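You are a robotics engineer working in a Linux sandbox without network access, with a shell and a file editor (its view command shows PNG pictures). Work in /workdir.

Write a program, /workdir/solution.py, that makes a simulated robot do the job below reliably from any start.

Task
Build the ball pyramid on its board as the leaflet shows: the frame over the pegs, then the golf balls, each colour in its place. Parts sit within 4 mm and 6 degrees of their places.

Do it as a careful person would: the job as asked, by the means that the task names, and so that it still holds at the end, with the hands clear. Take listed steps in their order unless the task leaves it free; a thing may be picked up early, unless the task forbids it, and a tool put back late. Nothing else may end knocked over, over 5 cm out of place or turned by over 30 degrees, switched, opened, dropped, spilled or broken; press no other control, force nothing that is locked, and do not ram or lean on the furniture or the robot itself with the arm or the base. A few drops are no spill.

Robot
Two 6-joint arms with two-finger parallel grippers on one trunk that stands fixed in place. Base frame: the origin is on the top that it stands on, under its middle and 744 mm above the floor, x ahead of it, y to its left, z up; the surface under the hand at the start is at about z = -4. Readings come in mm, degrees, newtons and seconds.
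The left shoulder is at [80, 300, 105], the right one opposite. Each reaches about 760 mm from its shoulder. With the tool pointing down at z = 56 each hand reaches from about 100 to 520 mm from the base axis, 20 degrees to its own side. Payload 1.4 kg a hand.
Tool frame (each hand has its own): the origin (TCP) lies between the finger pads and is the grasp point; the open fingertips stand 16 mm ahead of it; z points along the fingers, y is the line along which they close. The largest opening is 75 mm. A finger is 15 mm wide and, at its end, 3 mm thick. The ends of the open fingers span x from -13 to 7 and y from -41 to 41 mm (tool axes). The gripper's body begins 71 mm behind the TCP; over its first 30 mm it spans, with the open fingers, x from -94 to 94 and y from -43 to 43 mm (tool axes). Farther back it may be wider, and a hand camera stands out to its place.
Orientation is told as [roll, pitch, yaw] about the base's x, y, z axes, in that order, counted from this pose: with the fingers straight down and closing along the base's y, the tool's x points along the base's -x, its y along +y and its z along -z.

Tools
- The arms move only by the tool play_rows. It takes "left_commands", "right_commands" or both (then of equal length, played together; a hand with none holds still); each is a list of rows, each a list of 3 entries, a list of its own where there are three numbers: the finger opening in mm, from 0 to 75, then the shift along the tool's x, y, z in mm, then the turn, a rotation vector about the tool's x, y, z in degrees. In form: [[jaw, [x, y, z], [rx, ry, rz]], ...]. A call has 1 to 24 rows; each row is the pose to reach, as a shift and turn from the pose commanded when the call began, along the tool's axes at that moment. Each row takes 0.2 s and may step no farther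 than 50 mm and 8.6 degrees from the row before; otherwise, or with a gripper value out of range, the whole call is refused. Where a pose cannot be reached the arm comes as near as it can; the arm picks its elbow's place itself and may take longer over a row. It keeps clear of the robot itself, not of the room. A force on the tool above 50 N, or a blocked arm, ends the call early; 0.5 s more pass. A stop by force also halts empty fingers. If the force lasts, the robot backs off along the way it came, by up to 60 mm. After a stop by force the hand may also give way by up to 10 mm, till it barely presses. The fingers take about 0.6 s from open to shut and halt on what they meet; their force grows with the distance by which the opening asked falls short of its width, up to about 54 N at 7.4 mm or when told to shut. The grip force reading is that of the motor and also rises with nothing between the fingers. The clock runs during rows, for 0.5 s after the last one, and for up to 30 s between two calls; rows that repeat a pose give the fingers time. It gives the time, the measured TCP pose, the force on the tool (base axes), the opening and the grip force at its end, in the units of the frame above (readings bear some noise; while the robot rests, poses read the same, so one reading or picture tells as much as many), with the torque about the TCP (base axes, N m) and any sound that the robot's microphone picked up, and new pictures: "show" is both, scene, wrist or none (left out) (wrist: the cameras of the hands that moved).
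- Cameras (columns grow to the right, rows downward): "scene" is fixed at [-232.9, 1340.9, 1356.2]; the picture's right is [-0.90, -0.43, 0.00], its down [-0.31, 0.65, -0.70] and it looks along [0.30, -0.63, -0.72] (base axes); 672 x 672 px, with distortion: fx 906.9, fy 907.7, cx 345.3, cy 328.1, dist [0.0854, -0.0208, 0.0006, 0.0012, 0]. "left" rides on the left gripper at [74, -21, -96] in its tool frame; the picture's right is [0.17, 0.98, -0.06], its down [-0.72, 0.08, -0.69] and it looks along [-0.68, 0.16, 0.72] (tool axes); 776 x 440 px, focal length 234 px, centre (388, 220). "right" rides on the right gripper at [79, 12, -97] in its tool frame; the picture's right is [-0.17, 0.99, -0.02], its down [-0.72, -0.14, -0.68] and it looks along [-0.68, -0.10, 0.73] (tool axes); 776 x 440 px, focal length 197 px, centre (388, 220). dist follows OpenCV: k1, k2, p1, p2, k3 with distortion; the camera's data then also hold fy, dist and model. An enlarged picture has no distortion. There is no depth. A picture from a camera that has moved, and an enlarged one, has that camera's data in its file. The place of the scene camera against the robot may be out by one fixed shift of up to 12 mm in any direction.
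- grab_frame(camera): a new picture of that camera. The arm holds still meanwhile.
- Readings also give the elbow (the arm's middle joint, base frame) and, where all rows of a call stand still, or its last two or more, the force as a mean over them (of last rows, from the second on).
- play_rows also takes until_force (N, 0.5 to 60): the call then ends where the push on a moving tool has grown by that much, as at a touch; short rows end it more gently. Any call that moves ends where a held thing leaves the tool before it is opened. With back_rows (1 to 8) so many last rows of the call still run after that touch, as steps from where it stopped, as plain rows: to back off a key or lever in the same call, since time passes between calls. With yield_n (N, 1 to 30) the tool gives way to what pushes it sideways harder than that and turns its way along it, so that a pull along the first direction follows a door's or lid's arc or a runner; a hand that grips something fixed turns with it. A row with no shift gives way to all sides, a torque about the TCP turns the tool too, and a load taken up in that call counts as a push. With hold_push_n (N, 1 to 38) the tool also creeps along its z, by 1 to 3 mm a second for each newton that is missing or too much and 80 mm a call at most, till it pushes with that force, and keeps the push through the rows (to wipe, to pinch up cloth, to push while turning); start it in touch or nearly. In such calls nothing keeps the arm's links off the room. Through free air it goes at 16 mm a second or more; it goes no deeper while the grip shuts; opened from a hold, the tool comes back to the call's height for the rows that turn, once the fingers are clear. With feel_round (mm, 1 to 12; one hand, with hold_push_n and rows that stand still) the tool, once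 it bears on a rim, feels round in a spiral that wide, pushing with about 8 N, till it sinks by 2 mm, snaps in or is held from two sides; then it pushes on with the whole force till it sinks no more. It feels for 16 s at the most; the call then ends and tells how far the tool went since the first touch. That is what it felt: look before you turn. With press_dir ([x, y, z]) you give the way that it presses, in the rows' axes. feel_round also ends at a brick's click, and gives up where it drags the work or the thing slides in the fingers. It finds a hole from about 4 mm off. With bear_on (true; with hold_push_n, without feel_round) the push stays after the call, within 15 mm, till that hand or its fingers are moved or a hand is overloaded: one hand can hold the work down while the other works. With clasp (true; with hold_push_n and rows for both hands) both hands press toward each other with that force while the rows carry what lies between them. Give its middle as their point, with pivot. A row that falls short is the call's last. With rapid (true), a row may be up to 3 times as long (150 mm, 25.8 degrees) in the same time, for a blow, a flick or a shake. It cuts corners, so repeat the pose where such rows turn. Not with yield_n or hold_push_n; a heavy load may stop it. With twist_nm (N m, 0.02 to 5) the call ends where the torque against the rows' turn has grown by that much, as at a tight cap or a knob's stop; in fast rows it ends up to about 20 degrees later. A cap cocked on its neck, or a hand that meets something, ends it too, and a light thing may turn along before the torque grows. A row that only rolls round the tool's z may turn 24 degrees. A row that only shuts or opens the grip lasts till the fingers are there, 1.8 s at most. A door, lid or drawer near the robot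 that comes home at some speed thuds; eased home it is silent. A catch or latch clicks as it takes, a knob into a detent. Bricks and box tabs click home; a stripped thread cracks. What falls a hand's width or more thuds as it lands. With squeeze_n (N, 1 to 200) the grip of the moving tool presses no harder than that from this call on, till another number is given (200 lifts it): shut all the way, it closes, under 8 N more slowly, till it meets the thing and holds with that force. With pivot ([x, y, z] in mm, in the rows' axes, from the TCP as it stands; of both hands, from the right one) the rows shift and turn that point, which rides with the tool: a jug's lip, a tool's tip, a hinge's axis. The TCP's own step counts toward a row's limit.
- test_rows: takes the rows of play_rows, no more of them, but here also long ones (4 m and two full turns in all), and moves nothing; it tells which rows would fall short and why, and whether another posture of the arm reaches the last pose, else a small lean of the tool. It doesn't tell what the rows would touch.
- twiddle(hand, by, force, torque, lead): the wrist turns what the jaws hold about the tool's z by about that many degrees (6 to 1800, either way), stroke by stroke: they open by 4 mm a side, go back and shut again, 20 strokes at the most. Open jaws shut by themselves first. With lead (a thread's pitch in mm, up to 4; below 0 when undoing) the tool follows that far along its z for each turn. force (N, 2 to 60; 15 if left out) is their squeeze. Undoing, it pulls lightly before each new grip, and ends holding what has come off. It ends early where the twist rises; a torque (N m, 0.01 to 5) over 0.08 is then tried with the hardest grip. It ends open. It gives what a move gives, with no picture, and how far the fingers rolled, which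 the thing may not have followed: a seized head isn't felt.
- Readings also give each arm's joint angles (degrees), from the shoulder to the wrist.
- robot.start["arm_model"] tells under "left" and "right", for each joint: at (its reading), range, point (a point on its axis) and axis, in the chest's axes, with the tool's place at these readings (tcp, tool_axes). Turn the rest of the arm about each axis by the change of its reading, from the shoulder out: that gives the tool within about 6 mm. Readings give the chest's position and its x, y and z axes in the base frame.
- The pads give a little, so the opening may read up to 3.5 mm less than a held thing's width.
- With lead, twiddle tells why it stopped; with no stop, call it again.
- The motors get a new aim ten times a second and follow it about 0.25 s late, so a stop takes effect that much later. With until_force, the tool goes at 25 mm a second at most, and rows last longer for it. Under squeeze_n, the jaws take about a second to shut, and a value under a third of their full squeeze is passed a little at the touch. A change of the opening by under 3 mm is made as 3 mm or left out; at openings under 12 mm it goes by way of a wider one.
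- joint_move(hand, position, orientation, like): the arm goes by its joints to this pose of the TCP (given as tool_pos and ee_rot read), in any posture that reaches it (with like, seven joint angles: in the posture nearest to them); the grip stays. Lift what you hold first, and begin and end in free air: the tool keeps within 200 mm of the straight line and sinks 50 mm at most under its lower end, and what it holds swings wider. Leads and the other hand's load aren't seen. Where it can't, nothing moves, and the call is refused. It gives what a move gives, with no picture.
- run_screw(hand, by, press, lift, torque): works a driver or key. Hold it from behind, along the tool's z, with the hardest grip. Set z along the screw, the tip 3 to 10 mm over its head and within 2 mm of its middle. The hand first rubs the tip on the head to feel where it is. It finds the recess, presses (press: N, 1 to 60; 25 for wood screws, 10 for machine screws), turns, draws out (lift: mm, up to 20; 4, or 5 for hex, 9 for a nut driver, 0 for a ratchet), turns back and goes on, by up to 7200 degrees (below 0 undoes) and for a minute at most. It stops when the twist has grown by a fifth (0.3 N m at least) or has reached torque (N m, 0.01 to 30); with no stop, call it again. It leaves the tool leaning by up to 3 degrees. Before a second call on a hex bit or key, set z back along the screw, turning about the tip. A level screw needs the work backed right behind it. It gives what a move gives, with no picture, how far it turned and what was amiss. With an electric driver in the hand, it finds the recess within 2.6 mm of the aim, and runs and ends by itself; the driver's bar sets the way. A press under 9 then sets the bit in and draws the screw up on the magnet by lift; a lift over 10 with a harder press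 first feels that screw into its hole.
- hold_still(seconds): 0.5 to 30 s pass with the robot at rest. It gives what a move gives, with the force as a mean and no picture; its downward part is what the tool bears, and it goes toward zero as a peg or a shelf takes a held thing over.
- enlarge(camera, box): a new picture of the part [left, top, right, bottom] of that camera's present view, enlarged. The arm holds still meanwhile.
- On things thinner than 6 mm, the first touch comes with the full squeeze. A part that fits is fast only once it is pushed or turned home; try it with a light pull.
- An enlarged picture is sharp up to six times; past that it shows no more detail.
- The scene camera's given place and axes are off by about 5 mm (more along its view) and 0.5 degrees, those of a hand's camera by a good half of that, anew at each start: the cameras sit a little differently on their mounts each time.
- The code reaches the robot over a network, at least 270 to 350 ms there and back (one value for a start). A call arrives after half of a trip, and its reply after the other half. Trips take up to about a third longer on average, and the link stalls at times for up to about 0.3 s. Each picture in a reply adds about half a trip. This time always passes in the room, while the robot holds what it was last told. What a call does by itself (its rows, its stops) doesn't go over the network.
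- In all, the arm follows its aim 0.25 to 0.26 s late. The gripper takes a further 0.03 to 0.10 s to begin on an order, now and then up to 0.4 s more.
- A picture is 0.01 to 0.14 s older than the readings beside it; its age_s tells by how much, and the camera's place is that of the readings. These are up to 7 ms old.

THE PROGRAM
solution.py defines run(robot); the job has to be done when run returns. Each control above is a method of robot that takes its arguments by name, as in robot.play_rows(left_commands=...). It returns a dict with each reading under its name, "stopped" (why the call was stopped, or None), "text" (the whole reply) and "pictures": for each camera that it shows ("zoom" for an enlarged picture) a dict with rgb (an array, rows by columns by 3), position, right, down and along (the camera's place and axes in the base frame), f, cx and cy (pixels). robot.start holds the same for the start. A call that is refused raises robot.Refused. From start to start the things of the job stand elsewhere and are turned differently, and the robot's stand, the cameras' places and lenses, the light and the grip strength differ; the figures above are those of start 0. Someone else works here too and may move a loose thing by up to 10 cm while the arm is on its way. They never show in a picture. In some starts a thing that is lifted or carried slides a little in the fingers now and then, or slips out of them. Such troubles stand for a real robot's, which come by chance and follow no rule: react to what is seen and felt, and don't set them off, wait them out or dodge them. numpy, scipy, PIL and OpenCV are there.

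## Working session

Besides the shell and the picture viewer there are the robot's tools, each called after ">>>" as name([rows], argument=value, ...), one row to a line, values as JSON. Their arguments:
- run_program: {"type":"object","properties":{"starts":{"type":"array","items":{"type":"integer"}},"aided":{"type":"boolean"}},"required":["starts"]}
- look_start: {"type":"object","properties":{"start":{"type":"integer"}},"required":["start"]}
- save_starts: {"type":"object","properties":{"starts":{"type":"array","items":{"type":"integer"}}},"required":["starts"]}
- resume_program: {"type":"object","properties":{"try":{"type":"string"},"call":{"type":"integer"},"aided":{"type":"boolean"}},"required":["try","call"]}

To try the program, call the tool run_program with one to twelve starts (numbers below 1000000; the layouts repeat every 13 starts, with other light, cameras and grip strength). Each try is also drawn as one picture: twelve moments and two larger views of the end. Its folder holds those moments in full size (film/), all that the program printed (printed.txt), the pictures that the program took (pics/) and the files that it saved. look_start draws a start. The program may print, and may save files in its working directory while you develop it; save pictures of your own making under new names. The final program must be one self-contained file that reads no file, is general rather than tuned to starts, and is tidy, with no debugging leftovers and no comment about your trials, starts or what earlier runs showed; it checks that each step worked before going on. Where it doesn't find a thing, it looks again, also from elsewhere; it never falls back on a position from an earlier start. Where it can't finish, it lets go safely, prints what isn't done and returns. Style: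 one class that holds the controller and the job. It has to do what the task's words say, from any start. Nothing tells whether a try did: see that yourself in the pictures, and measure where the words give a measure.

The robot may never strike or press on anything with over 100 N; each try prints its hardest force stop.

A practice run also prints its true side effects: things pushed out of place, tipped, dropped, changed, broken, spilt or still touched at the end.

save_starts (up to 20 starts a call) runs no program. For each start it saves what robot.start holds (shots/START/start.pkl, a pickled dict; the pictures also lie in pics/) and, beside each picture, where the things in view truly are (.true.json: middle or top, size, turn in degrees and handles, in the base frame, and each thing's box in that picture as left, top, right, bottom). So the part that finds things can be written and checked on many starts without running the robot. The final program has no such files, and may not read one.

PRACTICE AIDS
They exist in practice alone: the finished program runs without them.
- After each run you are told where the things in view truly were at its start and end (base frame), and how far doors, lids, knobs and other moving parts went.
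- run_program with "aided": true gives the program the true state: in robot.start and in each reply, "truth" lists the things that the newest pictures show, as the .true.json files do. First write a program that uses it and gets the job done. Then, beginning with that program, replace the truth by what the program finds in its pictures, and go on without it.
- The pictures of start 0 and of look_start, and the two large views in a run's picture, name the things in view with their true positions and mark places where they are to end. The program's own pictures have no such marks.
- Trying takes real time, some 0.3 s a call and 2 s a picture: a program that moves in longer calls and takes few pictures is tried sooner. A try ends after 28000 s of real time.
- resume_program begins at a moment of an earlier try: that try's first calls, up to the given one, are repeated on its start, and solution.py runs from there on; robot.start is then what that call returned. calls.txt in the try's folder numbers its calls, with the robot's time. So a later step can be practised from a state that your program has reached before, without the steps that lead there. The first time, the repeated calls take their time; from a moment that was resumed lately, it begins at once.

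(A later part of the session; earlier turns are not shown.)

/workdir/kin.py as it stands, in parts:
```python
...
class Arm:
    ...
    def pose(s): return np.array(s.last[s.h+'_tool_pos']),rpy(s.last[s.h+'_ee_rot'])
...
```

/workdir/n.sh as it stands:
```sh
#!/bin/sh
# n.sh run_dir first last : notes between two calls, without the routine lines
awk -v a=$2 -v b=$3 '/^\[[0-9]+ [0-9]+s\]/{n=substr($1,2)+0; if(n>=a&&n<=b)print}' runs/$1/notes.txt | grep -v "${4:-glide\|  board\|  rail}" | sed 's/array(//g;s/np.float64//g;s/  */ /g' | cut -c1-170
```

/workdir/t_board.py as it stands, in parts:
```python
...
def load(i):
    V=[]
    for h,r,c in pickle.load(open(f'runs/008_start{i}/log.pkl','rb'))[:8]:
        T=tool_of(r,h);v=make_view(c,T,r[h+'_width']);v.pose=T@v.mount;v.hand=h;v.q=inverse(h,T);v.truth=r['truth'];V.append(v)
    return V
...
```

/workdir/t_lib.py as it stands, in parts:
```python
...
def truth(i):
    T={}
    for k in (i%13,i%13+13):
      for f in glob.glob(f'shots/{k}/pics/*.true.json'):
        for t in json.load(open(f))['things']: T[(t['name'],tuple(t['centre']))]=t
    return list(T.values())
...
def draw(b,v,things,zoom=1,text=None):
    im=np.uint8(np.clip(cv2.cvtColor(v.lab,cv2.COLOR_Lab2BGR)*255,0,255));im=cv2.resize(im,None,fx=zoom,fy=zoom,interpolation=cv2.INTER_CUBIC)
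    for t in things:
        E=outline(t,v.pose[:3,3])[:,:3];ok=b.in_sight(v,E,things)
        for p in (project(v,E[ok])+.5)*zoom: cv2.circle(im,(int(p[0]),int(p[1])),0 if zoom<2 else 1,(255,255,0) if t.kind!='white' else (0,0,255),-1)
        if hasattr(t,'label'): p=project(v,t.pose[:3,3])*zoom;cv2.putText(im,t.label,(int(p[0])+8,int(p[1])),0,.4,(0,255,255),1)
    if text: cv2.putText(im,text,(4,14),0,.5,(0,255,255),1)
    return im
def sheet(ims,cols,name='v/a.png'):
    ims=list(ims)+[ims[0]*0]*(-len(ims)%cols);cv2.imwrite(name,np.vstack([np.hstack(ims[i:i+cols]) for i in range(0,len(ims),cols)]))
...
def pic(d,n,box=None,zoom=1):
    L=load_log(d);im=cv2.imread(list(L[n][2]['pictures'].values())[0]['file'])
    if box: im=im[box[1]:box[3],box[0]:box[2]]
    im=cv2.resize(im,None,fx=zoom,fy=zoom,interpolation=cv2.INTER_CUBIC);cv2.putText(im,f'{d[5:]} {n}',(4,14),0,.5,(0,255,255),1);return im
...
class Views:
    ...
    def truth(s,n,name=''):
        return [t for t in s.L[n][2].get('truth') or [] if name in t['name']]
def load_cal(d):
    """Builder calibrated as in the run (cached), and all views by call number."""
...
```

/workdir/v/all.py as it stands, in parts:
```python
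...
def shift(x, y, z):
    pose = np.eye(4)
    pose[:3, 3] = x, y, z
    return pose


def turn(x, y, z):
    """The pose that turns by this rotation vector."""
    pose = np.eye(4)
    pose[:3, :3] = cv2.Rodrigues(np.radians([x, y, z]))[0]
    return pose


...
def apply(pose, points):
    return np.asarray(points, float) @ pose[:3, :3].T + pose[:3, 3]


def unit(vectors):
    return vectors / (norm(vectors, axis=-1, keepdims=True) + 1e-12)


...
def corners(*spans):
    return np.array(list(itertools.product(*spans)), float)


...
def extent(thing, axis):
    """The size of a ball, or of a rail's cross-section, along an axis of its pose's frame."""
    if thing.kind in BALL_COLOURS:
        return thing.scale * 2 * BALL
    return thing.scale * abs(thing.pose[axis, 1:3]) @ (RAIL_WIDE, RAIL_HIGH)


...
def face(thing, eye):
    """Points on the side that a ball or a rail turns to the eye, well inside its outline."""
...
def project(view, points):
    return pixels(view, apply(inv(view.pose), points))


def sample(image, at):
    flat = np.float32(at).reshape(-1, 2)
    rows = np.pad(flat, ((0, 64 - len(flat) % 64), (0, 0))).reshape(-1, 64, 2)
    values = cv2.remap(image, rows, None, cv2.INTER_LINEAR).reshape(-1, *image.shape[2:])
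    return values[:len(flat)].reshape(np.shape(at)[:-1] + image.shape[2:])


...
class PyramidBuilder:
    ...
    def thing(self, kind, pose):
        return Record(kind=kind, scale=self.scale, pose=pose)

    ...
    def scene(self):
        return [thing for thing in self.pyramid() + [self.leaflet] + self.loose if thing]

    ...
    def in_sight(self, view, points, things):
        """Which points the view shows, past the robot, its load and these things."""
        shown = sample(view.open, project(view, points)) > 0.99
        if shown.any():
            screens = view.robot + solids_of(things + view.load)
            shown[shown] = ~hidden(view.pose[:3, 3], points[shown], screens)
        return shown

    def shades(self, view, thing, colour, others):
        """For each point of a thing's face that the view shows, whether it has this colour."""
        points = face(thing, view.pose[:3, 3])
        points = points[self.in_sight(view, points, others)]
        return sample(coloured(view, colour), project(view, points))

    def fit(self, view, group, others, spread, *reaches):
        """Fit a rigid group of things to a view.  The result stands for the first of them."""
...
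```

```bash
cd /workdir && ./n.sh 013_start40 60 135; cat runs/013_start40/printed.txt | head -20
```

```text
[61 218s] rise [ 0.35 -0.44 -0.55] sup 0.56 0.76 210
[63 221s] width 18.9 19.6 [-1.76 0.37 -2.06]
[66 228s] load [0.01 0.22 0.76 1.71 0.81 1.13] [0.33 0.84 0.84] 104
[66 228s] way 2.2 [-52.65 34.01 59.64 78.64 9.43 52.2 ] drop 4
[70 234s] load [ 0.02 0.1 -0.16 -0.42 -0.15 0.18] [0.85 0.85 0.85] 104
[70 234s] off [-0.66 0.87 25.38] [-0.62 0.49 25.39]
[71 236s] engaged 12.9
[73 239s] placed False truth [-10.8 -1.5 85.9]
[73 239s] PLACE FAILED
[85 273s] STEP ('dark', 'right', [285.97, 89.11, 3.64]), [ 362.48, -213.07, 27.71]), 2.8)
[87 280s] hover dark seen True [286.58 88.67 3.85] moved [ 0.61 -0.44 0.21] sup 0.95 217 truth [-0.6 -0.7 0.2]
[90 286s] rise [ 1.99 -0.6 0.17] sup 0.90 0.92 210
[92 290s] width 18.5 19.6 [0.72 1.21 2.27]
[95 296s] load [-0.03 -0.11 0.13 -2.07 -0.05 -0.76] [0.23 0.88 0.88] 110
[95 296s] way 1.0 [ 17.07 1.45 103.75 63.72 -3.77 -14.7 ] drop 2
[98 301s] load [-0.02 0.33 -0.18 -0.09 -0.29 -0.44] [0.85 0.85 0.85] 110
[98 301s] off [-1.06 -0.84 26.82] [-1.02 -1.43 25.6 ]
[99 303s] engaged 6.1
[100 304s] seat [ 0.17 -0.09 0.32 0.71 -0.2 0.29] F [-0.2, 1.3, 2.1]
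[104 312s] placed True truth [ 0. -2.2 -1.4]
[104 312s] STEP ('dark', 'right', [187.34, -95.74, 4.15]), [348.41, -36.65, 26.44]), 6.5)
[106 319s] hover dark seen True [186.09 -99.04 4.37] moved [-1.25 -3.3 0.22] sup 0.86 171 truth [ 0.9 -2. -0.4]
[108 323s] rise [ 0.8 -0.62 0.04] sup 0.90 0.91 212
[111 328s] width 18.9 19.6 [-1.43 0.64 -0.6 ]
[114 335s] load [-0.01 2.38 -0.05 0.83 -1.2 0.83] [0.37 0.37 0.5 ] 97
[114 335s] way 7.7 [ 42.94 24.88 75.23 78.33 -2.53 -40.63] drop 4
[117 340s] placed False truth [ 0.9 8. 90.6]
[117 340s] PLACE FAILED
[133 383s] SEARCH
Not in place: dark rail, light rail, light rail, white ball, white ball, white ball, white ball, white ball, orange ball, orange ball, orange ball, orange ball, yellow ball, yellow ball, yellow ball, yellow ball, pink ball
```

```bash
cd /workdir && for d in runs/011_* runs/013_*; do echo -n "${d:9}: "; awk '/STEP/{k=$4} /glide/{g=$0} /engaged/{printf "%s %s  ", substr(k,3,1), $NF}' $d/notes.txt; echo; done; for s in 40:66:73 39:180:188 41:98:105 41:145:152 44:172:179; do IFS=: read a b c <<< "$s"; echo "== $a"; ./n.sh 013_start$a $b $c "  rail\|way"; done
```

```text
start26: d 7.2  d 8.1  l 9.9  l 7.8  
start27: d 7.6  d 11.7  l 8.8  l 6.9  
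start28: d 10.4  d 6.2  l 9.3  l 6.1  
start29: d 8.0  d 8.0  l 6.9  l 8.4  
start35: d 7.9  d 7.8  l 8.1  l 8.5  
start36: d 7.9  d 9.4  l 8.1  l 12.8  
start39: d 5.0  d 4.4  l 8.3  l 8.0  
start40: d 12.9  d 6.1  
start41: d 4.1  d 8.5  l 13.7  l 7.0  l 13.4  l 8.1  
start43: d 4.9  d 6.9  l 9.1  l 8.3  
start44: d 8.2  d 6.8  l 13.9  l 10.1  l 22.7  
start45: d 5.5  d 7.6  l 5.1  l 7.5  
start46: d 5.6  d 5.3  l 8.8  l 7.1  
start47: d 5.1  d 6.6  l 5.0  l 5.9  
start50: d 9.2  d 5.7  l 10.0  
start51: d 4.5  d 6.1  l 8.5  l 7.6  
== 40
[66 228s] load [0.01 0.22 0.76 1.71 0.81 1.13] [0.33 0.84 0.84] 104
[66 228s] board [ 0.02 0.03 0.17 -0.82 0.92 -0.41] sup 1.00 255
[67 230s] glide [-0.22 -0.37 2.39] 0.51 F [0.8, -1.4, 0.6]
[68 232s] glide [ 0.33 0.83 -3.1 ] 0.07 F [0.5, -1.7, -0.3]
[69 233s] glide [ 0.15 0.44 -1.72] -0.04 F [0.3, 0.3, -0.4]
[70 234s] load [ 0.02 0.1 -0.16 -0.42 -0.15 0.18] [0.85 0.85 0.85] 104
[70 234s] board [-0. 0.03 -0.06 0.45 0.27 0.08] sup 0.98 237
[70 234s] off [-0.66 0.87 25.38] [-0.62 0.49 25.39]
[71 236s] glide [0.36 0.03 7.78] -0.14 F [-0.4, 0.7, 0.2]
[71 236s] engaged 12.9
[73 239s] placed False truth [-10.8 -1.5 85.9]
[73 239s] PLACE FAILED
== 39
[180 497s] glide [0.81 0.35 0.37] 0.49 F [0.4, 1.3, 1.5]
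[181 499s] width 41.6 42.7 [ 0.9 0.82 -0.15]
[184 506s] load [-0. -0. 0. 0.92 1.57 -2.53] [0.95 0.95 0.95] 28
[184 506s] board [-0.19 -0.02 0.46 1.89 -0. 0.11] sup 0.83 661
[185 509s] glide [1.2 1.84 1.98] 0.18 F [0.3, 0.1, 0.5]
[186 510s] glide [ -0.59 -2.32 -10.62] 0.05 F [-2.3, -6.2, -2.5]
[188 514s] placed False truth [ -8.2 -19.7 84.6]
[188 514s] PLACE FAILED
== 41
[98 288s] load [ 0.02 0.1 0.8 2.66 0.29 -1.11] [0.9 0.9 0.9] 107
[98 288s] board [-0.03 -0.03 -0.03 -0.95 1.24 0.33] sup 0.88 607
[99 291s] glide [-0.28 1.27 1.08] 0.4 F [0.2, -0.7, 1.7]
[100 292s] glide [-0.2 1.8 -0.78] 0.76 F [-0.1, 0.6, 0.4]
[101 294s] glide [-0.79 0. -1.23] -0.09 F [0.2, 0.4, -0.5]
[102 295s] load [ 0.01 0.02 -0.47 -0.91 0.45 0.21] [0.97 0.97 0.97] 108
[102 295s] board [ 0.01 0.04 -0.3 1.27 -0.35 -0.07] sup 0.93 568
[102 295s] off [-1.33 0.04 25.89] [-0.47 -0.02 26.33]
[103 297s] glide [ 3.76 -4.69 9.22] -0.37 F [0.3, 1.2, 6.3]
[103 297s] engaged 13.7
[105 300s] placed False truth [ 1.9 -3.3 87.6]
[105 300s] PLACE FAILED
== 41
[146 400s] load [ 0.02 0.09 -0.12 0.05 -0.28 0.67] [0.85 0.85 0.85] 106
[146 400s] board [ 0.05 -0.04 -0.06 -1.87 -0.18 0.03] sup 0.91 694
[147 402s] glide [0.88 0.59 2.96] -0.16 F [0.5, -0.4, 0.6]
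[148 404s] glide [ 0.28 0.88 -0.24] 0.15 F [0.5, 0.5, 0.6]
[149 405s] load [ 0.02 -0.2 0.06 0.74 0.13 0.1 ] [0.88 0.9 0.9 ] 108
[149 405s] board [-0. -0.02 -0.03 0.99 0.12 -0.09] sup 0.87 630
[149 405s] off [ 0.12 1.11 26.77] [ 0.59 1.08 27.32]
[150 407s] glide [1.38 2.08 8.61] 0.48 F [1.3, -1.8, 6.0]
[150 407s] engaged 13.4
[152 410s] placed False truth [ 1.4 3.4 87.2]
[152 410s] PLACE FAILED
== 44
[172 512s] load [ 0.02 -0.64 -0.15 0.04 0.52 -0.78] [0.69 0.69 0.69] 81
[172 512s] board [-0.01 -0.09 0.33 -2.08 0.37 0.27] sup 0.95 380
[173 515s] glide [-1.97 -0.79 0.41] 0.03 F [0.1, -0.2, -0.1]
[174 516s] glide [-1.43 0.42 -1.4 ] -0.07 F [-0.6, -0.9, 0.4]
[175 518s] glide [-1.44 -0.47 -1.57] 0.11 F [0.4, -0.6, -1.0]
[176 519s] load [ 0.04 0.25 -0.01 1.27 -0.67 -0.32] [0.71 0.71 0.71] 83
[176 519s] board [ 0.02 -0.02 -0.04 -0.22 0.24 0.19] sup 0.92 348
[176 519s] off [-0.59 0.47 26.18] [-0.81 0.5 23.92]
[177 521s] glide [1.64 1.37 8.87] 0.37 F [-0.8, 1.7, 7.2]
[177 521s] engaged 13.9
[179 524s] placed False truth [ 0.2 1.7 88.4]
[179 524s] PLACE FAILED
```

```bash
cd /workdir && cat > v/t1.py <<'EOF'
from t_lib import *
b,V=load_cal('runs/013_start44')
last=None
for n in V.calls:
    T=[(t['centre'],t['yaw'],t['tilt'],t['foot_top_z']) for t in V.truth(n,'light rail')]
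    if T!=last and 90<n<300: print(n,T)
    last=T
sheet([pic('runs/013_start44',n) for n in (104,108,159,192,265,274)],2)
import collections
c=collections.Counter()
for f in glob.glob('shots/*/pics/*scene.true.json'):
    for t in json.load(open(f))['things']:
        if 'rail' in t['name']: c[t['name'],t.get('tilt')]+=1
print(c)
EOF
./py v/t1.py
```

```text
104 [([302.0, 110.0, 4.0], -23.0, 0, [-4.0, 13.0]), ([274.0, 87.0, 18.0], -49.0, 102, [-4.0, 40.0])]
161 [([302.0, 110.0, 4.0], -23.0, 0, [-4.0, 13.0]), ([275.0, 87.0, 18.0], -49.0, 102, [-4.0, 40.0])]
165 [([300.0, 109.0, 4.0], -23.0, 0, [-4.0, 13.0]), ([283.0, 51.0, 4.0], -26.0, 180, [-4.0, 13.0])]
172 [([186.0, 319.0, 106.0], 78.0, 1, [96.0, 115.0]), ([283.0, 51.0, 4.0], -26.0, 180, [-4.0, 13.0])]
176 [([184.0, 318.0, 55.0], 79.0, 1, [44.0, 65.0]), ([283.0, 51.0, 4.0], -26.0, 180, [-4.0, 13.0])]
179 [([186.0, 320.0, 116.0], 79.0, 2, [104.0, 128.0]), ([283.0, 51.0, 4.0], -26.0, 180, [-4.0, 13.0])]
181 [([171.0, 480.0, 82.0], 30.0, 3, [68.0, 95.0]), ([283.0, 51.0, 4.0], -26.0, 180, [-4.0, 13.0])]
186 [([168.0, 479.0, 4.0], 30.0, 0, [-4.0, 13.0]), ([283.0, 51.0, 4.0], -26.0, 180, [-4.0, 13.0])]
201 [([347.0, 286.0, 105.0], 78.0, 0, [97.0, 114.0]), ([283.0, 51.0, 4.0], -26.0, 180, [-4.0, 13.0])]
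205 [([350.0, 283.0, 54.0], 79.0, 0, [45.0, 63.0]), ([283.0, 51.0, 4.0], -26.0, 180, [-4.0, 13.0])]
207 [([353.0, 282.0, 57.0], 78.0, 1, [48.0, 66.0]), ([283.0, 51.0, 4.0], -26.0, 180, [-4.0, 13.0])]
213 [([352.0, 283.0, 27.0], 79.0, 0, [19.0, 35.0]), ([283.0, 51.0, 4.0], -26.0, 180, [-4.0, 13.0])]
274 [([352.0, 283.0, 27.0], 79.0, 0, [19.0, 35.0]), ([181.0, 295.0, 99.0], 78.0, 179, [90.0, 108.0])]
276 [([352.0, 283.0, 27.0], 79.0, 0, [19.0, 35.0]), ([183.0, 317.0, 58.0], 79.0, 179, [49.0, 68.0])]
280 [([352.0, 283.0, 27.0], 79.0, 0, [19.0, 35.0]), ([184.0, 325.0, 51.0], 80.0, 177, [38.0, 63.0])]
282 [([352.0, 283.0, 27.0], 79.0, 0, [19.0, 35.0]), ([186.0, 322.0, 54.0], 79.0, 178, [43.0, 66.0])]
286 [([352.0, 283.0, 27.0], 79.0, 0, [19.0, 35.0]), ([188.0, 323.0, 51.0], 80.0, 178, [39.0, 62.0])]
289 [([352.0, 283.0, 27.0], 79.0, 0, [19.0, 35.0]), ([180.0, 300.0, 107.0], 80.0, 179, [98.0, 116.0])]
293 [([352.0, 283.0, 27.0], 79.0, 0, [19.0, 35.0]), ([174.0, -482.0, 201.0], -59.0, 156, [151.0, 251.0])]
Counter({('dark rail', 0): 40, ('light rail', 0): 40})
```

View /workdir/v/a.png

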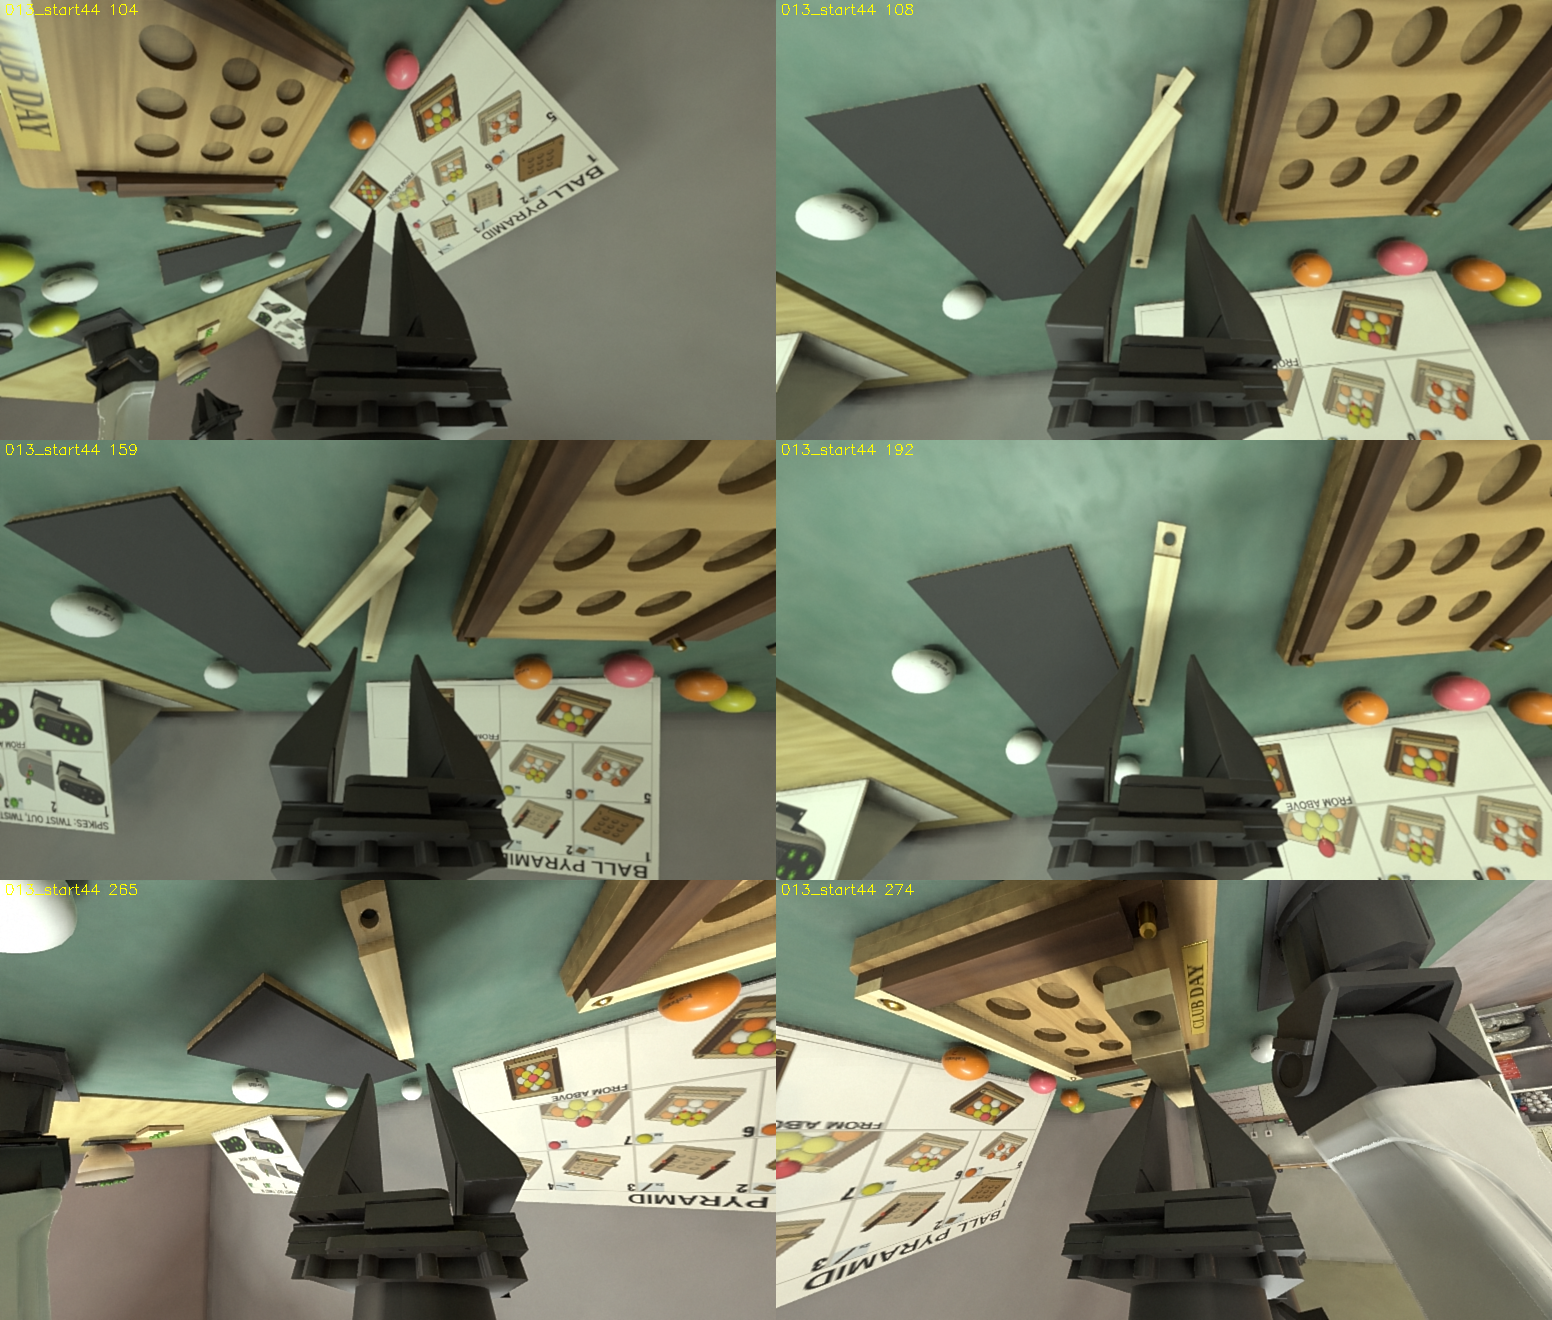

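```bash
cd /workdir && cat > v/t2.py <<'EOF'
from t_lib import *
def lying(middle, along):
    yaw, slope = np.degrees([np.arctan2(along[1], along[0]), np.arcsin(unit(along)[2])])
    return shift(*middle) @ turn(0, 0, yaw) @ turn(0, -slope, 0)
b,V=load_cal('runs/013_start44')
for n in V.calls[:95]:
    v=V[n]
    for t in V.truth(n,'rail'):
        if t['centre'][2]>6: continue
        kind=t['name'].split()[0];out=[]
        for roll in (0,90,180,-90):
            g=b.thing(kind,shift(t['centre'][0],t['centre'][1],0)@turn(0,0,t['yaw'])@turn(roll,0,0));g.pose[2,3]=b.table+extent(g,2)/2
            f=b.fit(v,[g],[b.board],(0.05,)*0+tuple(abs(g.pose[:3,:3].T@[0,0,3])+.05)+tuple(8-7.5*abs(g.pose[2,:3])),6,3)
            out.append(f)
        if out[0].shown>60 and (t['tilt'] or n%3==0): print(n,kind,t['tilt'],'range %.0f'%out[0].range,out[0].shown,np.array([f.overall for f in out]),np.array([f.support for f in out]))
EOF
./py v/t2.py
```

```text
6 dark 0 range 474 216 [0.94 0.62 0.68 0.65] [0.84 0.59 0.29 0.52]
6 light 0 range 420 156 [0.79 0.4  0.62 0.56] [0.76 0.22 0.23 0.45]
6 dark 0 range 498 209 [0.96 0.65 0.72 0.66] [0.9  0.61 0.34 0.46]
27 dark 0 range 495 221 [0.81 0.57 0.63 0.59] [0.7  0.41 0.26 0.42]
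27 light 0 range 349 148 [0.6  0.59 0.48 0.57] [0.55 0.28 0.37 0.21]
27 dark 0 range 537 222 [0.87 0.57 0.65 0.52] [0.71 0.4  0.2  0.34]
27 light 0 range 328 210 [0.97 0.46 0.79 0.67] [0.92 0.35 0.42 0.47]
33 dark 0 range 403 141 [0.84 0.6  0.69 0.6 ] [0.75 0.26 0.34 0.38]
33 light 0 range 270 114 [0.89 0.55 0.74 0.38] [0.73 0.54 0.58 0.34]
33 dark 0 range 447 137 [0.9  0.49 0.8  0.53] [0.65 0.22 0.32 0.3 ]
33 light 0 range 263 126 [0.97 0.42 0.75 0.49] [0.85 0.33 0.52 0.44]
36 dark 0 range 467 133 [0.96 0.59 0.79 0.66] [0.91 0.22 0.35 0.34]
36 light 0 range 391 211 [0.94 0.61 0.81 0.49] [0.84 0.45 0.45 0.4 ]
36 dark 0 range 505 118 [0.92 0.5  0.75 0.46] [0.7  0.25 0.28 0.23]
36 light 0 range 384 211 [0.87 0.41 0.58 0.45] [0.74 0.18 0.26 0.18]
51 dark 0 range 220 172 [0.84 0.54 0.76 0.38] [0.81 0.49 0.71 0.31]
51 dark 0 range 226 219 [0.95 0.43 0.8  0.6 ] [0.93 0.38 0.61 0.5 ]
60 dark 0 range 361 220 [0.94 0.51 0.62 0.51] [0.86 0.48 0.29 0.44]
60 light 0 range 297 210 [0.94 0.46 0.78 0.62] [0.83 0.35 0.45 0.29]
60 light 0 range 302 212 [0.93 0.46 0.68 0.53] [0.78 0.29 0.3  0.38]
72 dark 0 range 229 219 [0.96 0.42 0.84 0.62] [0.93 0.31 0.66 0.49]
72 light 0 range 421 154 [0.92 0.39 0.63 0.37] [0.88 0.24 0.31 0.25]
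90 light 0 range 429 214 [0.89 0.48 0.67 0.57] [0.68 0.2  0.24 0.37]
90 light 0 range 477 202 [0.89 0.48 0.66 0.54] [0.75 0.27 0.19 0.33]
96 light 0 range 229 150 [0.95 0.48 0.53 0.53] [0.85 0.28 0.24 0.29]
96 light 0 range 186 210 [0.91 0.61 0.83 0.42] [0.7 0.3 0.6 0.2]
108 light 0 range 227 160 [0.69 0.41 0.61 0.29] [0.63 0.21 0.47 0.23]
120 light 0 range 454 203 [0.69 0.47 0.5  0.47] [0.6  0.3  0.26 0.35]
129 light 0 range 481 214 [0.7  0.42 0.58 0.57] [0.47 0.2  0.18 0.4 ]
138 light 0 range 407 178 [0.78 0.41 0.7  0.39] [0.63 0.32 0.41 0.32]
150 light 0 range 559 70 [0.81 0.65 0.55 0.45] [0.73 0.63 0.41 0.34]
159 light 0 range 223 197 [0.77 0.41 0.55 0.28] [0.74 0.29 0.35 0.19]
165 light 0 range 203 163 [1.   0.66 0.82 0.56] [1.   0.44 0.44 0.55]
165 light 180 range 209 156 [0.67 0.61 0.74 0.48] [0.65 0.53 0.71 0.13]
167 light 180 range 166 135 [0.83 0.59 0.93 0.64] [0.42 0.53 0.85 0.59]
186 light 0 range 203 170 [0.94 0.65 0.76 0.61] [0.87 0.51 0.29 0.48]
188 light 180 range 257 126 [0.78 0.37 0.95 0.35] [0.4  0.19 0.83 0.2 ]
192 light 180 range 229 194 [0.73 0.37 0.88 0.28] [0.43 0.27 0.86 0.23]
226 light 180 range 486 86 [0.87 0.52 0.84 0.59] [0.77 0.48 0.82 0.58]
232 light 180 range 786 97 [0.93 0.48 0.94 0.43] [0.53 0.47 0.78 0.37]
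235 light 180 range 404 150 [0.81 0.57 0.96 0.63] [0.41 0.21 0.83 0.22]
240 light 180 range 411 203 [0.87 0.68 0.93 0.45] [0.68 0.67 0.76 0.14]
242 light 180 range 438 67 [0.85 0.37 0.87 0.49] [0.81 0.25 0.76 0.48]
250 light 180 range 414 201 [0.63 0.57 0.77 0.52] [0.48 0.26 0.66 0.17]
252 light 180 range 466 124 [0.76 0.53 0.83 0.6 ] [0.56 0.52 0.8  0.57]
259 light 180 range 447 80 [0.49 0.44 0.92 0.5 ] [0.26 0.2  0.78 0.24]
```

```bash
cd /workdir && cat > v/t3.py <<'EOF'
from t_lib import *
for s in (39,41,43,44,45,46,47,51):
    b,V=load_cal(f'runs/013_start{s}');S={'board':[],'dark':[],'light':[]}
    for n in V.calls[8:22]:
        v=V[n]
        P=apply(b.board.pose,b.scale*corners((-95,-70,-23,23,70,95),(-70,-23,23,70,90),(0,)));P=P[b.in_sight(v,P,[])]
        S['board']+=list(sample(v.hsv,project(v,P)))
        for t in V.truth(n,'rail'):
            if t['centre'][2]>16: continue
            kind=t['name'].split()[0]
            g=b.thing(kind,shift(t['centre'][0],t['centre'][1],b.table+8*b.scale)@turn(0,0,t['yaw']));f=b.fit(v,[g],[b.board],(.05,.05,3,8,8,.5),6,3)
            if f.overall>.8 and f.range<450:
                P=face(f,v.pose[:3,3]);P=P[b.in_sight(v,P,[b.board])];S[kind]+=list(sample(v.hsv,project(v,P)))
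    print(s,' | '.join('%s h %s s %s v %s'%(k,np.percentile(np.array(x)[:,0],[10,50,90]).round(),np.percentile(np.array(x)[:,1],[10,50,90]),np.percentile(np.array(x)[:,2],[10,50,90]).round(1)) for k,x in S.items() if x).replace('  ',' '))
EOF
./py v/t3.py
```

```text
39 board h [35. 38. 42.] s [0.35 0.43 0.48] v [1.4 1.7 2.1] | dark h [25. 27. 30.] s [0.25 0.37 0.44] v [0.8 0.9 1.2] | light h [44. 47. 54.] s [0.23 0.27 0.31] v [1.7 2.1 2.4]
41 board h [33. 35. 37.] s [0.41 0.48 0.52] v [1.3 1.5 1.7] | dark h [21. 23. 25.] s [0.38 0.43 0.47] v [0.6 0.8 0.8] | light h [43. 46. 50.] s [0.24 0.28 0.35] v [1.5 1.9 2.1]
43 board h [33. 38. 44.] s [0.35 0.41 0.47] v [1.5 1.8 2. ] | dark h [18. 25. 32.] s [0.22 0.34 0.44] v [0.7 0.9 1. ] | light h [40. 46. 56.] s [0.18 0.22 0.34] v [1.9 2.1 2.3]
44 board h [42. 45. 47.] s [0.38 0.44 0.48] v [1.2 1.5 1.9] | dark h [31. 34. 36.] s [0.35 0.41 0.46] v [0.5 0.8 1. ] | light h [49. 68. 78.] s [0.2 0.24 0.37] v [1.3 1.9 2.2]
45 board h [32. 35. 37.] s [0.39 0.44 0.51] v [1.5 1.8 2. ] | dark h [17. 20. 23.] s [0.25 0.37 0.49] v [0.8 0.9 1. ] | light h [40. 44. 48.] s [0.22 0.29 0.33] v [2. 2.2 2.3]
46 board h [30. 33. 37.] s [0.33 0.42 0.48] v [1.2 1.5 1.7] | dark h [11. 22. 26.] s [0.25 0.38 0.45] v [0.7 0.8 0.9] | light h [41. 46. 71.] s [0.05 0.15 0.25] v [1.7 1.8 2. ]
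47 board h [36. 38. 39.] s [0.43 0.48 0.53] v [1.4 1.7 1.9] | dark h [23. 26. 27.] s [0.33 0.42 0.5 ] v [0.6 0.8 1. ] | light h [48. 51. 62.] s [0.22 0.26 0.29] v [1.8 2.1 2.5]
51 board h [32. 35. 37.] s [0.34 0.42 0.46] v [1.4 1.7 1.9] | dark h [20. 23. 25.] s [0.28 0.36 0.44] v [0.6 0.8 1. ] | light h [38. 45. 71.] s [0.16 0.22 0.33] v [1.7 2.2 2.4]
```

```bash
cd /workdir && for s in 41:232:242 41:296:312 41:424:440 45:238:252 46:205:216 39:165:176 39:198:208 51:255:284; do IFS=: read a b c <<< "$s"; echo "== $a"; ./n.sh 013_start$a $b $c "  rail\|  board" | cut -c1-130; done
```

```text
== 41
[234 614s] load [-0. 0. -0. -1.91 0.73 0.79] [0.89 0.89 0.89] 29
[234 614s] way 3.0 [-26.54 -13.01 118.59 62.11 -3.02 -4.07] drop 2
[235 616s] glide [-1.82 0.33 2.25] 0.04 F [-0.2, -1.8, 2.0]
[236 618s] glide [-0.99 -0.05 -0.67] 0.05 F [-0.9, 1.1, -1.2]
[237 619s] load [-0. -0. -0. -0.21 0.19 -0.64] [0.92 0.92 0.92] 30
[237 619s] off [-0.99 -0.09 25.85] [-0.99 -0.09 25.85]
[238 621s] glide [ 1.65 -0.31 0.27] 0.05 F [1.1, -1.1, 0.1]
[241 626s] placed True truth [-0. 0.9 -1.7]
[241 626s] STEP ('white', 'right', [ 25.4 , 150.99, 16.34]), [310.71, 228. , 29.73]), 5.1)
[242 637s] NO ROUTE [-60. -20. 95. 85. 0. 0.] [100.66 30.31 70.83 64.12 -20.97 -62.18]
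[242 637s] PICK FAILED
[242 637s] STEP ('white', 'right', [ 25.4 , 150.99, 16.34]), [310.71, 228. , 29.73]), 8.0)
== 41
[297 782s] placed True truth [ 0.2 1.7 -2. ]
[297 782s] STEP ('orange', 'right', [ 422.9 , -271.18, 12.92]), [261.18, 143.31, 30.04]), 10.6)
[300 799s] hover orange seen True [ 419.98 -262.94 13.97] moved [-2.92 8.24 1.05] sup 1.00 48 truth [ 0. -2.1 -1. ]
[302 803s] hover orange seen True [ 420.18 -263.16 13.83] moved [ 0.2 -0.22 -0.14] sup 1.00 48 truth [-0.2 -1.8 -0.8]
[303 806s] glide [1.19 1.97 2.19] 0.2 F [-4.9, -1.0, 0.0]
[304 807s] rise [-0.12 -0.04 0.46] sup 1.00 1.00 48
[305 809s] glide [-1.24 1.57 -0.02] 0.23 F [1.1, -0.3, 1.0]
[306 810s] glide [-1.66 0.7 -1.48] 0.31 F [-1.1, 0.4, 0.5]
[307 812s] width 39.6 40.7 [-0.79 0.9 -1.68]
[310 822s] load [ 0. -0. 0. -0.1 -0.04 2.06] [1. 1. 1.] 27
[310 822s] PLACE FAILED
== 41
[424 1129s] glide [-0.64 0.06 -1.1 ] 0.01 F [1.4, -0.4, -0.1]
[427 1134s] placed True truth [-43.4 4.7 -2.2]
[427 1134s] STEP ('yellow', 'left', [453.84, 49.91, 13.67]), [287.61, 207.05, 56.17]), 11.3)
[429 1145s] hover yellow seen True [452.88 49.75 14.17] moved [-0.96 -0.16 0.5 ] sup 1.00 48 truth [-121.9 156.3 39.8]
[430 1148s] glide [ 1.68 -0.8 1.01] 0.11 F [0.2, -0.7, 0.2]
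[431 1149s] rise [-0.35 -0.1 -0.05] sup 1.00 1.00 48
[432 1151s] glide [-0.72 1.11 -0.84] 0.01 F [-6.3, 3.0, -1.3]
[433 1153s] width 39.6 40.7 [-0.94 1. -2.65]
[436 1163s] load [ 0. -0. 0. 2.23 0.36 1.13] [1. 1. 1.] 28
[438 1168s] load [-0. 0. -0. 0.8 0.44 0.09] [1. 1. 1.] 28
[438 1168s] PLACE FAILED
== 45
[240 591s] hover orange seen True [554.11 123.52 14.34] moved [-4.13 -4.38 0. ] sup 1.00 48 truth [ 0.9 -0.5 -0.3]
[241 594s] glide [ 2.16 0.16 -1.99] -0.08 F [-0.1, 0.8, 1.8]
[242 595s] rise [ 0.14 -0.45 0.07] sup 1.00 1.00 48
[243 597s] glide [0.85 0.19 0.7 ] -0.25 F [6.7, -2.0, 0.7]
[244 599s] width 39.4 40.6 [0.56 0.01 0.08]
[247 607s] load [ 0. -0. 0. 0.62 -0.38 -1.76] [1. 1. 1.] 28
[247 607s] way 6.3 [-75.84 38.25 62.03 47.66 21.87 20.06] drop 2
[248 610s] glide [-4.44 -2.32 6.55] -0.12 F [-0.4, 2.5, -0.4]
[250 613s] placed False truth [87. 3.7 -1.8]
[250 613s] PLACE FAILED
== 46
[207 604s] placed True truth [-0.1 -2.1 1.9]
[207 604s] STEP ('white', 'right', [556.73, -53.38, 14.21]), [268. , 183.26, 32.18]), 2.6)
[210 618s] hover white seen True [556.26 -55.67 16.36] moved [-0.46 -2.29 2.15] sup 1.00 48 truth [-1.3 -0.3 0.6]
[211 621s] glide [0.02 1.1 0.72] 0.03 F [-1.7, -1.3, 0.4]
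[212 622s] rise [ 0.15 -0.95 -0.78] sup 1.00 1.00 48
[213 624s] glide [-0.21 2.95 -0.4 ] 0.32 F [1.0, 0.5, 1.0]
[214 626s] glide [-2.2 0.78 -6.65] 0.46 F [1.3, 1.4, -0.1]
[215 628s] PICK FAILED
[215 628s] STEP ('white', 'right', [556.26, -55.67, 16.36]), [268. , 183.26, 32.18]), 3.0)
== 39
[168 465s] placed True truth [-0.6 0.2 -1.4]
[172 476s] STEP ('white', 'right', [ 175.46, -296.36, 17.11]), [295.04, 177.41, 34.29]), 3.6)
[175 487s] hover white seen False [ 175.46 -296.36 17.11] moved [0. 0. 0.] sup 0.71 48 truth [ 3.5 0.4 -0.1]
[175 487s] PICK FAILED
[175 487s] STEP ('white', 'right', [ 248.66, -285.04, 17.11]), [295.04, 177.41, 34.29]), 2.8)
== 39
[201 550s] STEP ('white', 'left', [ 177.4 , -292.92, 17.11]), [294.57, 176.79, 33.77]), 3.5)
[203 559s] hover white seen True [ 175.98 -294.3 19.17] moved [-1.42 -1.38 2.06] sup 0.88 48 truth [ 3. -1.7 -2.2]
[204 562s] glide [ 1.91 -0.17 0.39] -0.15 F [-1.6, 3.4, 0.6]
[205 563s] rise [ 0.37 -0.65 -0.73] sup 0.85 0.92 48
[206 564s] STOPPED None time: 564.3
[207 566s] PICK FAILED
[207 566s] STEP ('white', 'left', [ 175.98, -294.3 , 19.17]), [294.57, 176.79, 33.77]), 6.3)
== 51
[255 643s] load [-0. 0. -0. 1.51 0.78 -0.71] [0.88 0.88 0.88] 28
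[255 643s] way 8.3 [ 15.38 -13.24 117.65 59.45 -0.06 30.95] drop 4
[256 645s] glide [-0.34 1.13 2.13] 0.23 F [0.6, -0.9, 0.8]
[257 647s] glide [-0.34 0.96 -0.75] 0.48 F [0.1, 0.9, 1.3]
[258 648s] glide [-1.2 0.34 -1.96] 0.23 F [-1.7, -1.2, -0.3]
[259 649s] load [ 0. 0. 0. -0.63 -1.15 0.14] [1. 1. 1.] 28
[259 649s] off [-1. -0.02 25.38] [-1. -0.02 25.38]
[260 651s] glide [1.25 0.33 2.56] 0.24 F [0.8, -0.3, 0.7]
[263 656s] placed True truth [ 0.7 -2.1 0.2]
[263 656s] STEP ('orange', 'left', [ 23. , 708.76, 12.57]), [222.5 , 331.11, 29.81]), 7.1)
[265 668s] hover orange seen False [ 23. 708.76 12.57] moved [0. 0. 0.] sup 1.00 48 truth [ 4. -3.8 2.4]
[265 668s] PICK FAILED
[265 668s] STEP ('orange', 'left', [ 92.93, 430.64, 12.57]), [222.5 , 331.11, 29.81]), 9.5)
[267 681s] hover orange seen True [ 92.79 428.85 13.87] moved [-0.13 -1.79 1.3 ] sup 1.00 48 truth [1.2 0.2 1.1]
[268 684s] glide [ 0.07 -1.86 1.48] -0.04 F [-0.3, 0.9, 0.3]
[269 685s] rise [-0.03 0.54 0.03] sup 1.00 1.00 48
[270 687s] glide [ 0.41 0.45 -0.52] 0.09 F [-0.5, -0.9, 0.2]
[271 688s] width 41.0 42.1 [ 0.42 0.25 -0.52]
[274 697s] load [ 0. 0. 0. -0.43 0.17 -0.44] [1. 1. 1.] 28
[274 697s] way 6.0 [ 20.6 -33.57 129.44 68.21 -1.18 26.58] drop 4
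[275 700s] glide [ 0.35 -1.68 1.01] 0.05 F [-1.3, -0.5, -2.0]
[276 701s] glide [-0.11 -0.71 -1.38] -0.16 F [-1.6, -2.1, -2.9]
[277 702s] load [-0. -0. -0. -0.48 -0.45 0.99] [0.9 0.9 0.9] 28
[277 702s] off [-0.19 -1.82 26.62] [-0.19 -1.82 26.62]
[278 704s] glide [ 0.5 -0.71 1.09] -0.21 F [2.3, 0.0, 0.7]
[281 709s] placed True truth [ 1. -1.1 0.4]
[281 709s] STEP ('orange', 'left', [ 24.19, 706.53, 13.62]), [234.62, 241.3 , 29.7 ]), 9.2)
[283 718s] hover orange seen False [ 24.19 706.53 13.62] moved [0. 0. 0.] sup 1.00 38 truth [ 2.8 -1.5 1.4]
[283 718s] PICK FAILED
[283 718s] STEP None
[283 718s] SEARCH
```

```bash
cd /workdir && ./n.sh 013_start41 310 310 xxx;  ./n.sh 013_start41 436 438 xxx; cat > v/t1.py <<'EOF'
from t_lib import *
ims=[]
for s,n,kind,p in ((39,175,'white',(175.46,-296.36,17.11)),(51,265,'orange',(23,708.76,12.57)),(51,283,'orange',(24.19,706.53,13.62))):
    b,V=load_cal(f'runs/013_start{s}');v=V[n];g=b.thing(kind,shift(*p))
    f=b.fit(v,[g],[b.board],(0.05, 0.05, 3, 8, 8, 3), 6, 3)
    P=face(f,v.pose[:3,3]);print(s,n,f.pose[:3,3],f.shown,f.support,f.overall,b.shades(v,f,kind,[]).mean(),np.percentile(sample(v.hsv,project(v,P)),[10,50,90],axis=0).T.ravel())
    ims.append(draw(b,v,[f]))
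sheet(ims,2)
EOF
./py v/t1.py
```

```text
[310 822s] load [ 0. -0. 0. -0.1 -0.04 2.06] [1. 1. 1.] 27
[310 822s] board [ 0. 0.04 0.37 -2.14 -1.13 -0.54] sup 0.92 763
[310 822s] PLACE FAILED
[436 1163s] load [ 0. -0. 0. 2.23 0.36 1.13] [1. 1. 1.] 28
[436 1163s] board [ 0.07 0.03 0.07 -0.34 -0.11 0.05] sup 0.85 871
[438 1168s] load [-0. 0. -0. 0.8 0.44 0.09] [1. 1. 1.] 28
[438 1168s] board [-0.05 -0.02 0.33 -0.26 0.25 0.28] sup 0.89 912
[438 1168s] PLACE FAILED
39 175 [ 175.46 -296.36   17.11] 0 0.0 0.0 nan [61.17 70.75 84.83  0.06  0.07  0.11  1.37  1.95  2.08]
51 265 [ 23.88 706.79  15.92] 48 0.9999999999999999 1.0 1.0 [19.54 21.26 23.5   0.7   0.79  0.82  0.99  1.29  1.74]
51 283 [ 23.53 707.36  14.57] 48 0.9999999999999997 1.0 0.96836346 [21.7  23.55 25.36  0.66  0.75  0.8   1.35  1.54  1.97]/workdir/v/t1.py:6: RuntimeWarning: Mean of empty slice.
  P=face(f,v.pose[:3,3]);print(s,n,f.pose[:3,3],f.shown,f.support,f.overall,b.shades(v,f,kind,[]).mean(),np.percentile(sample(v.hsv,project(v,P)),[10,50,90],axis=0).T.ravel())
numpy/_core/_methods.py:144: RuntimeWarning: invalid value encountered in divide
  ret = ret.dtype.type(ret / rcount)
```

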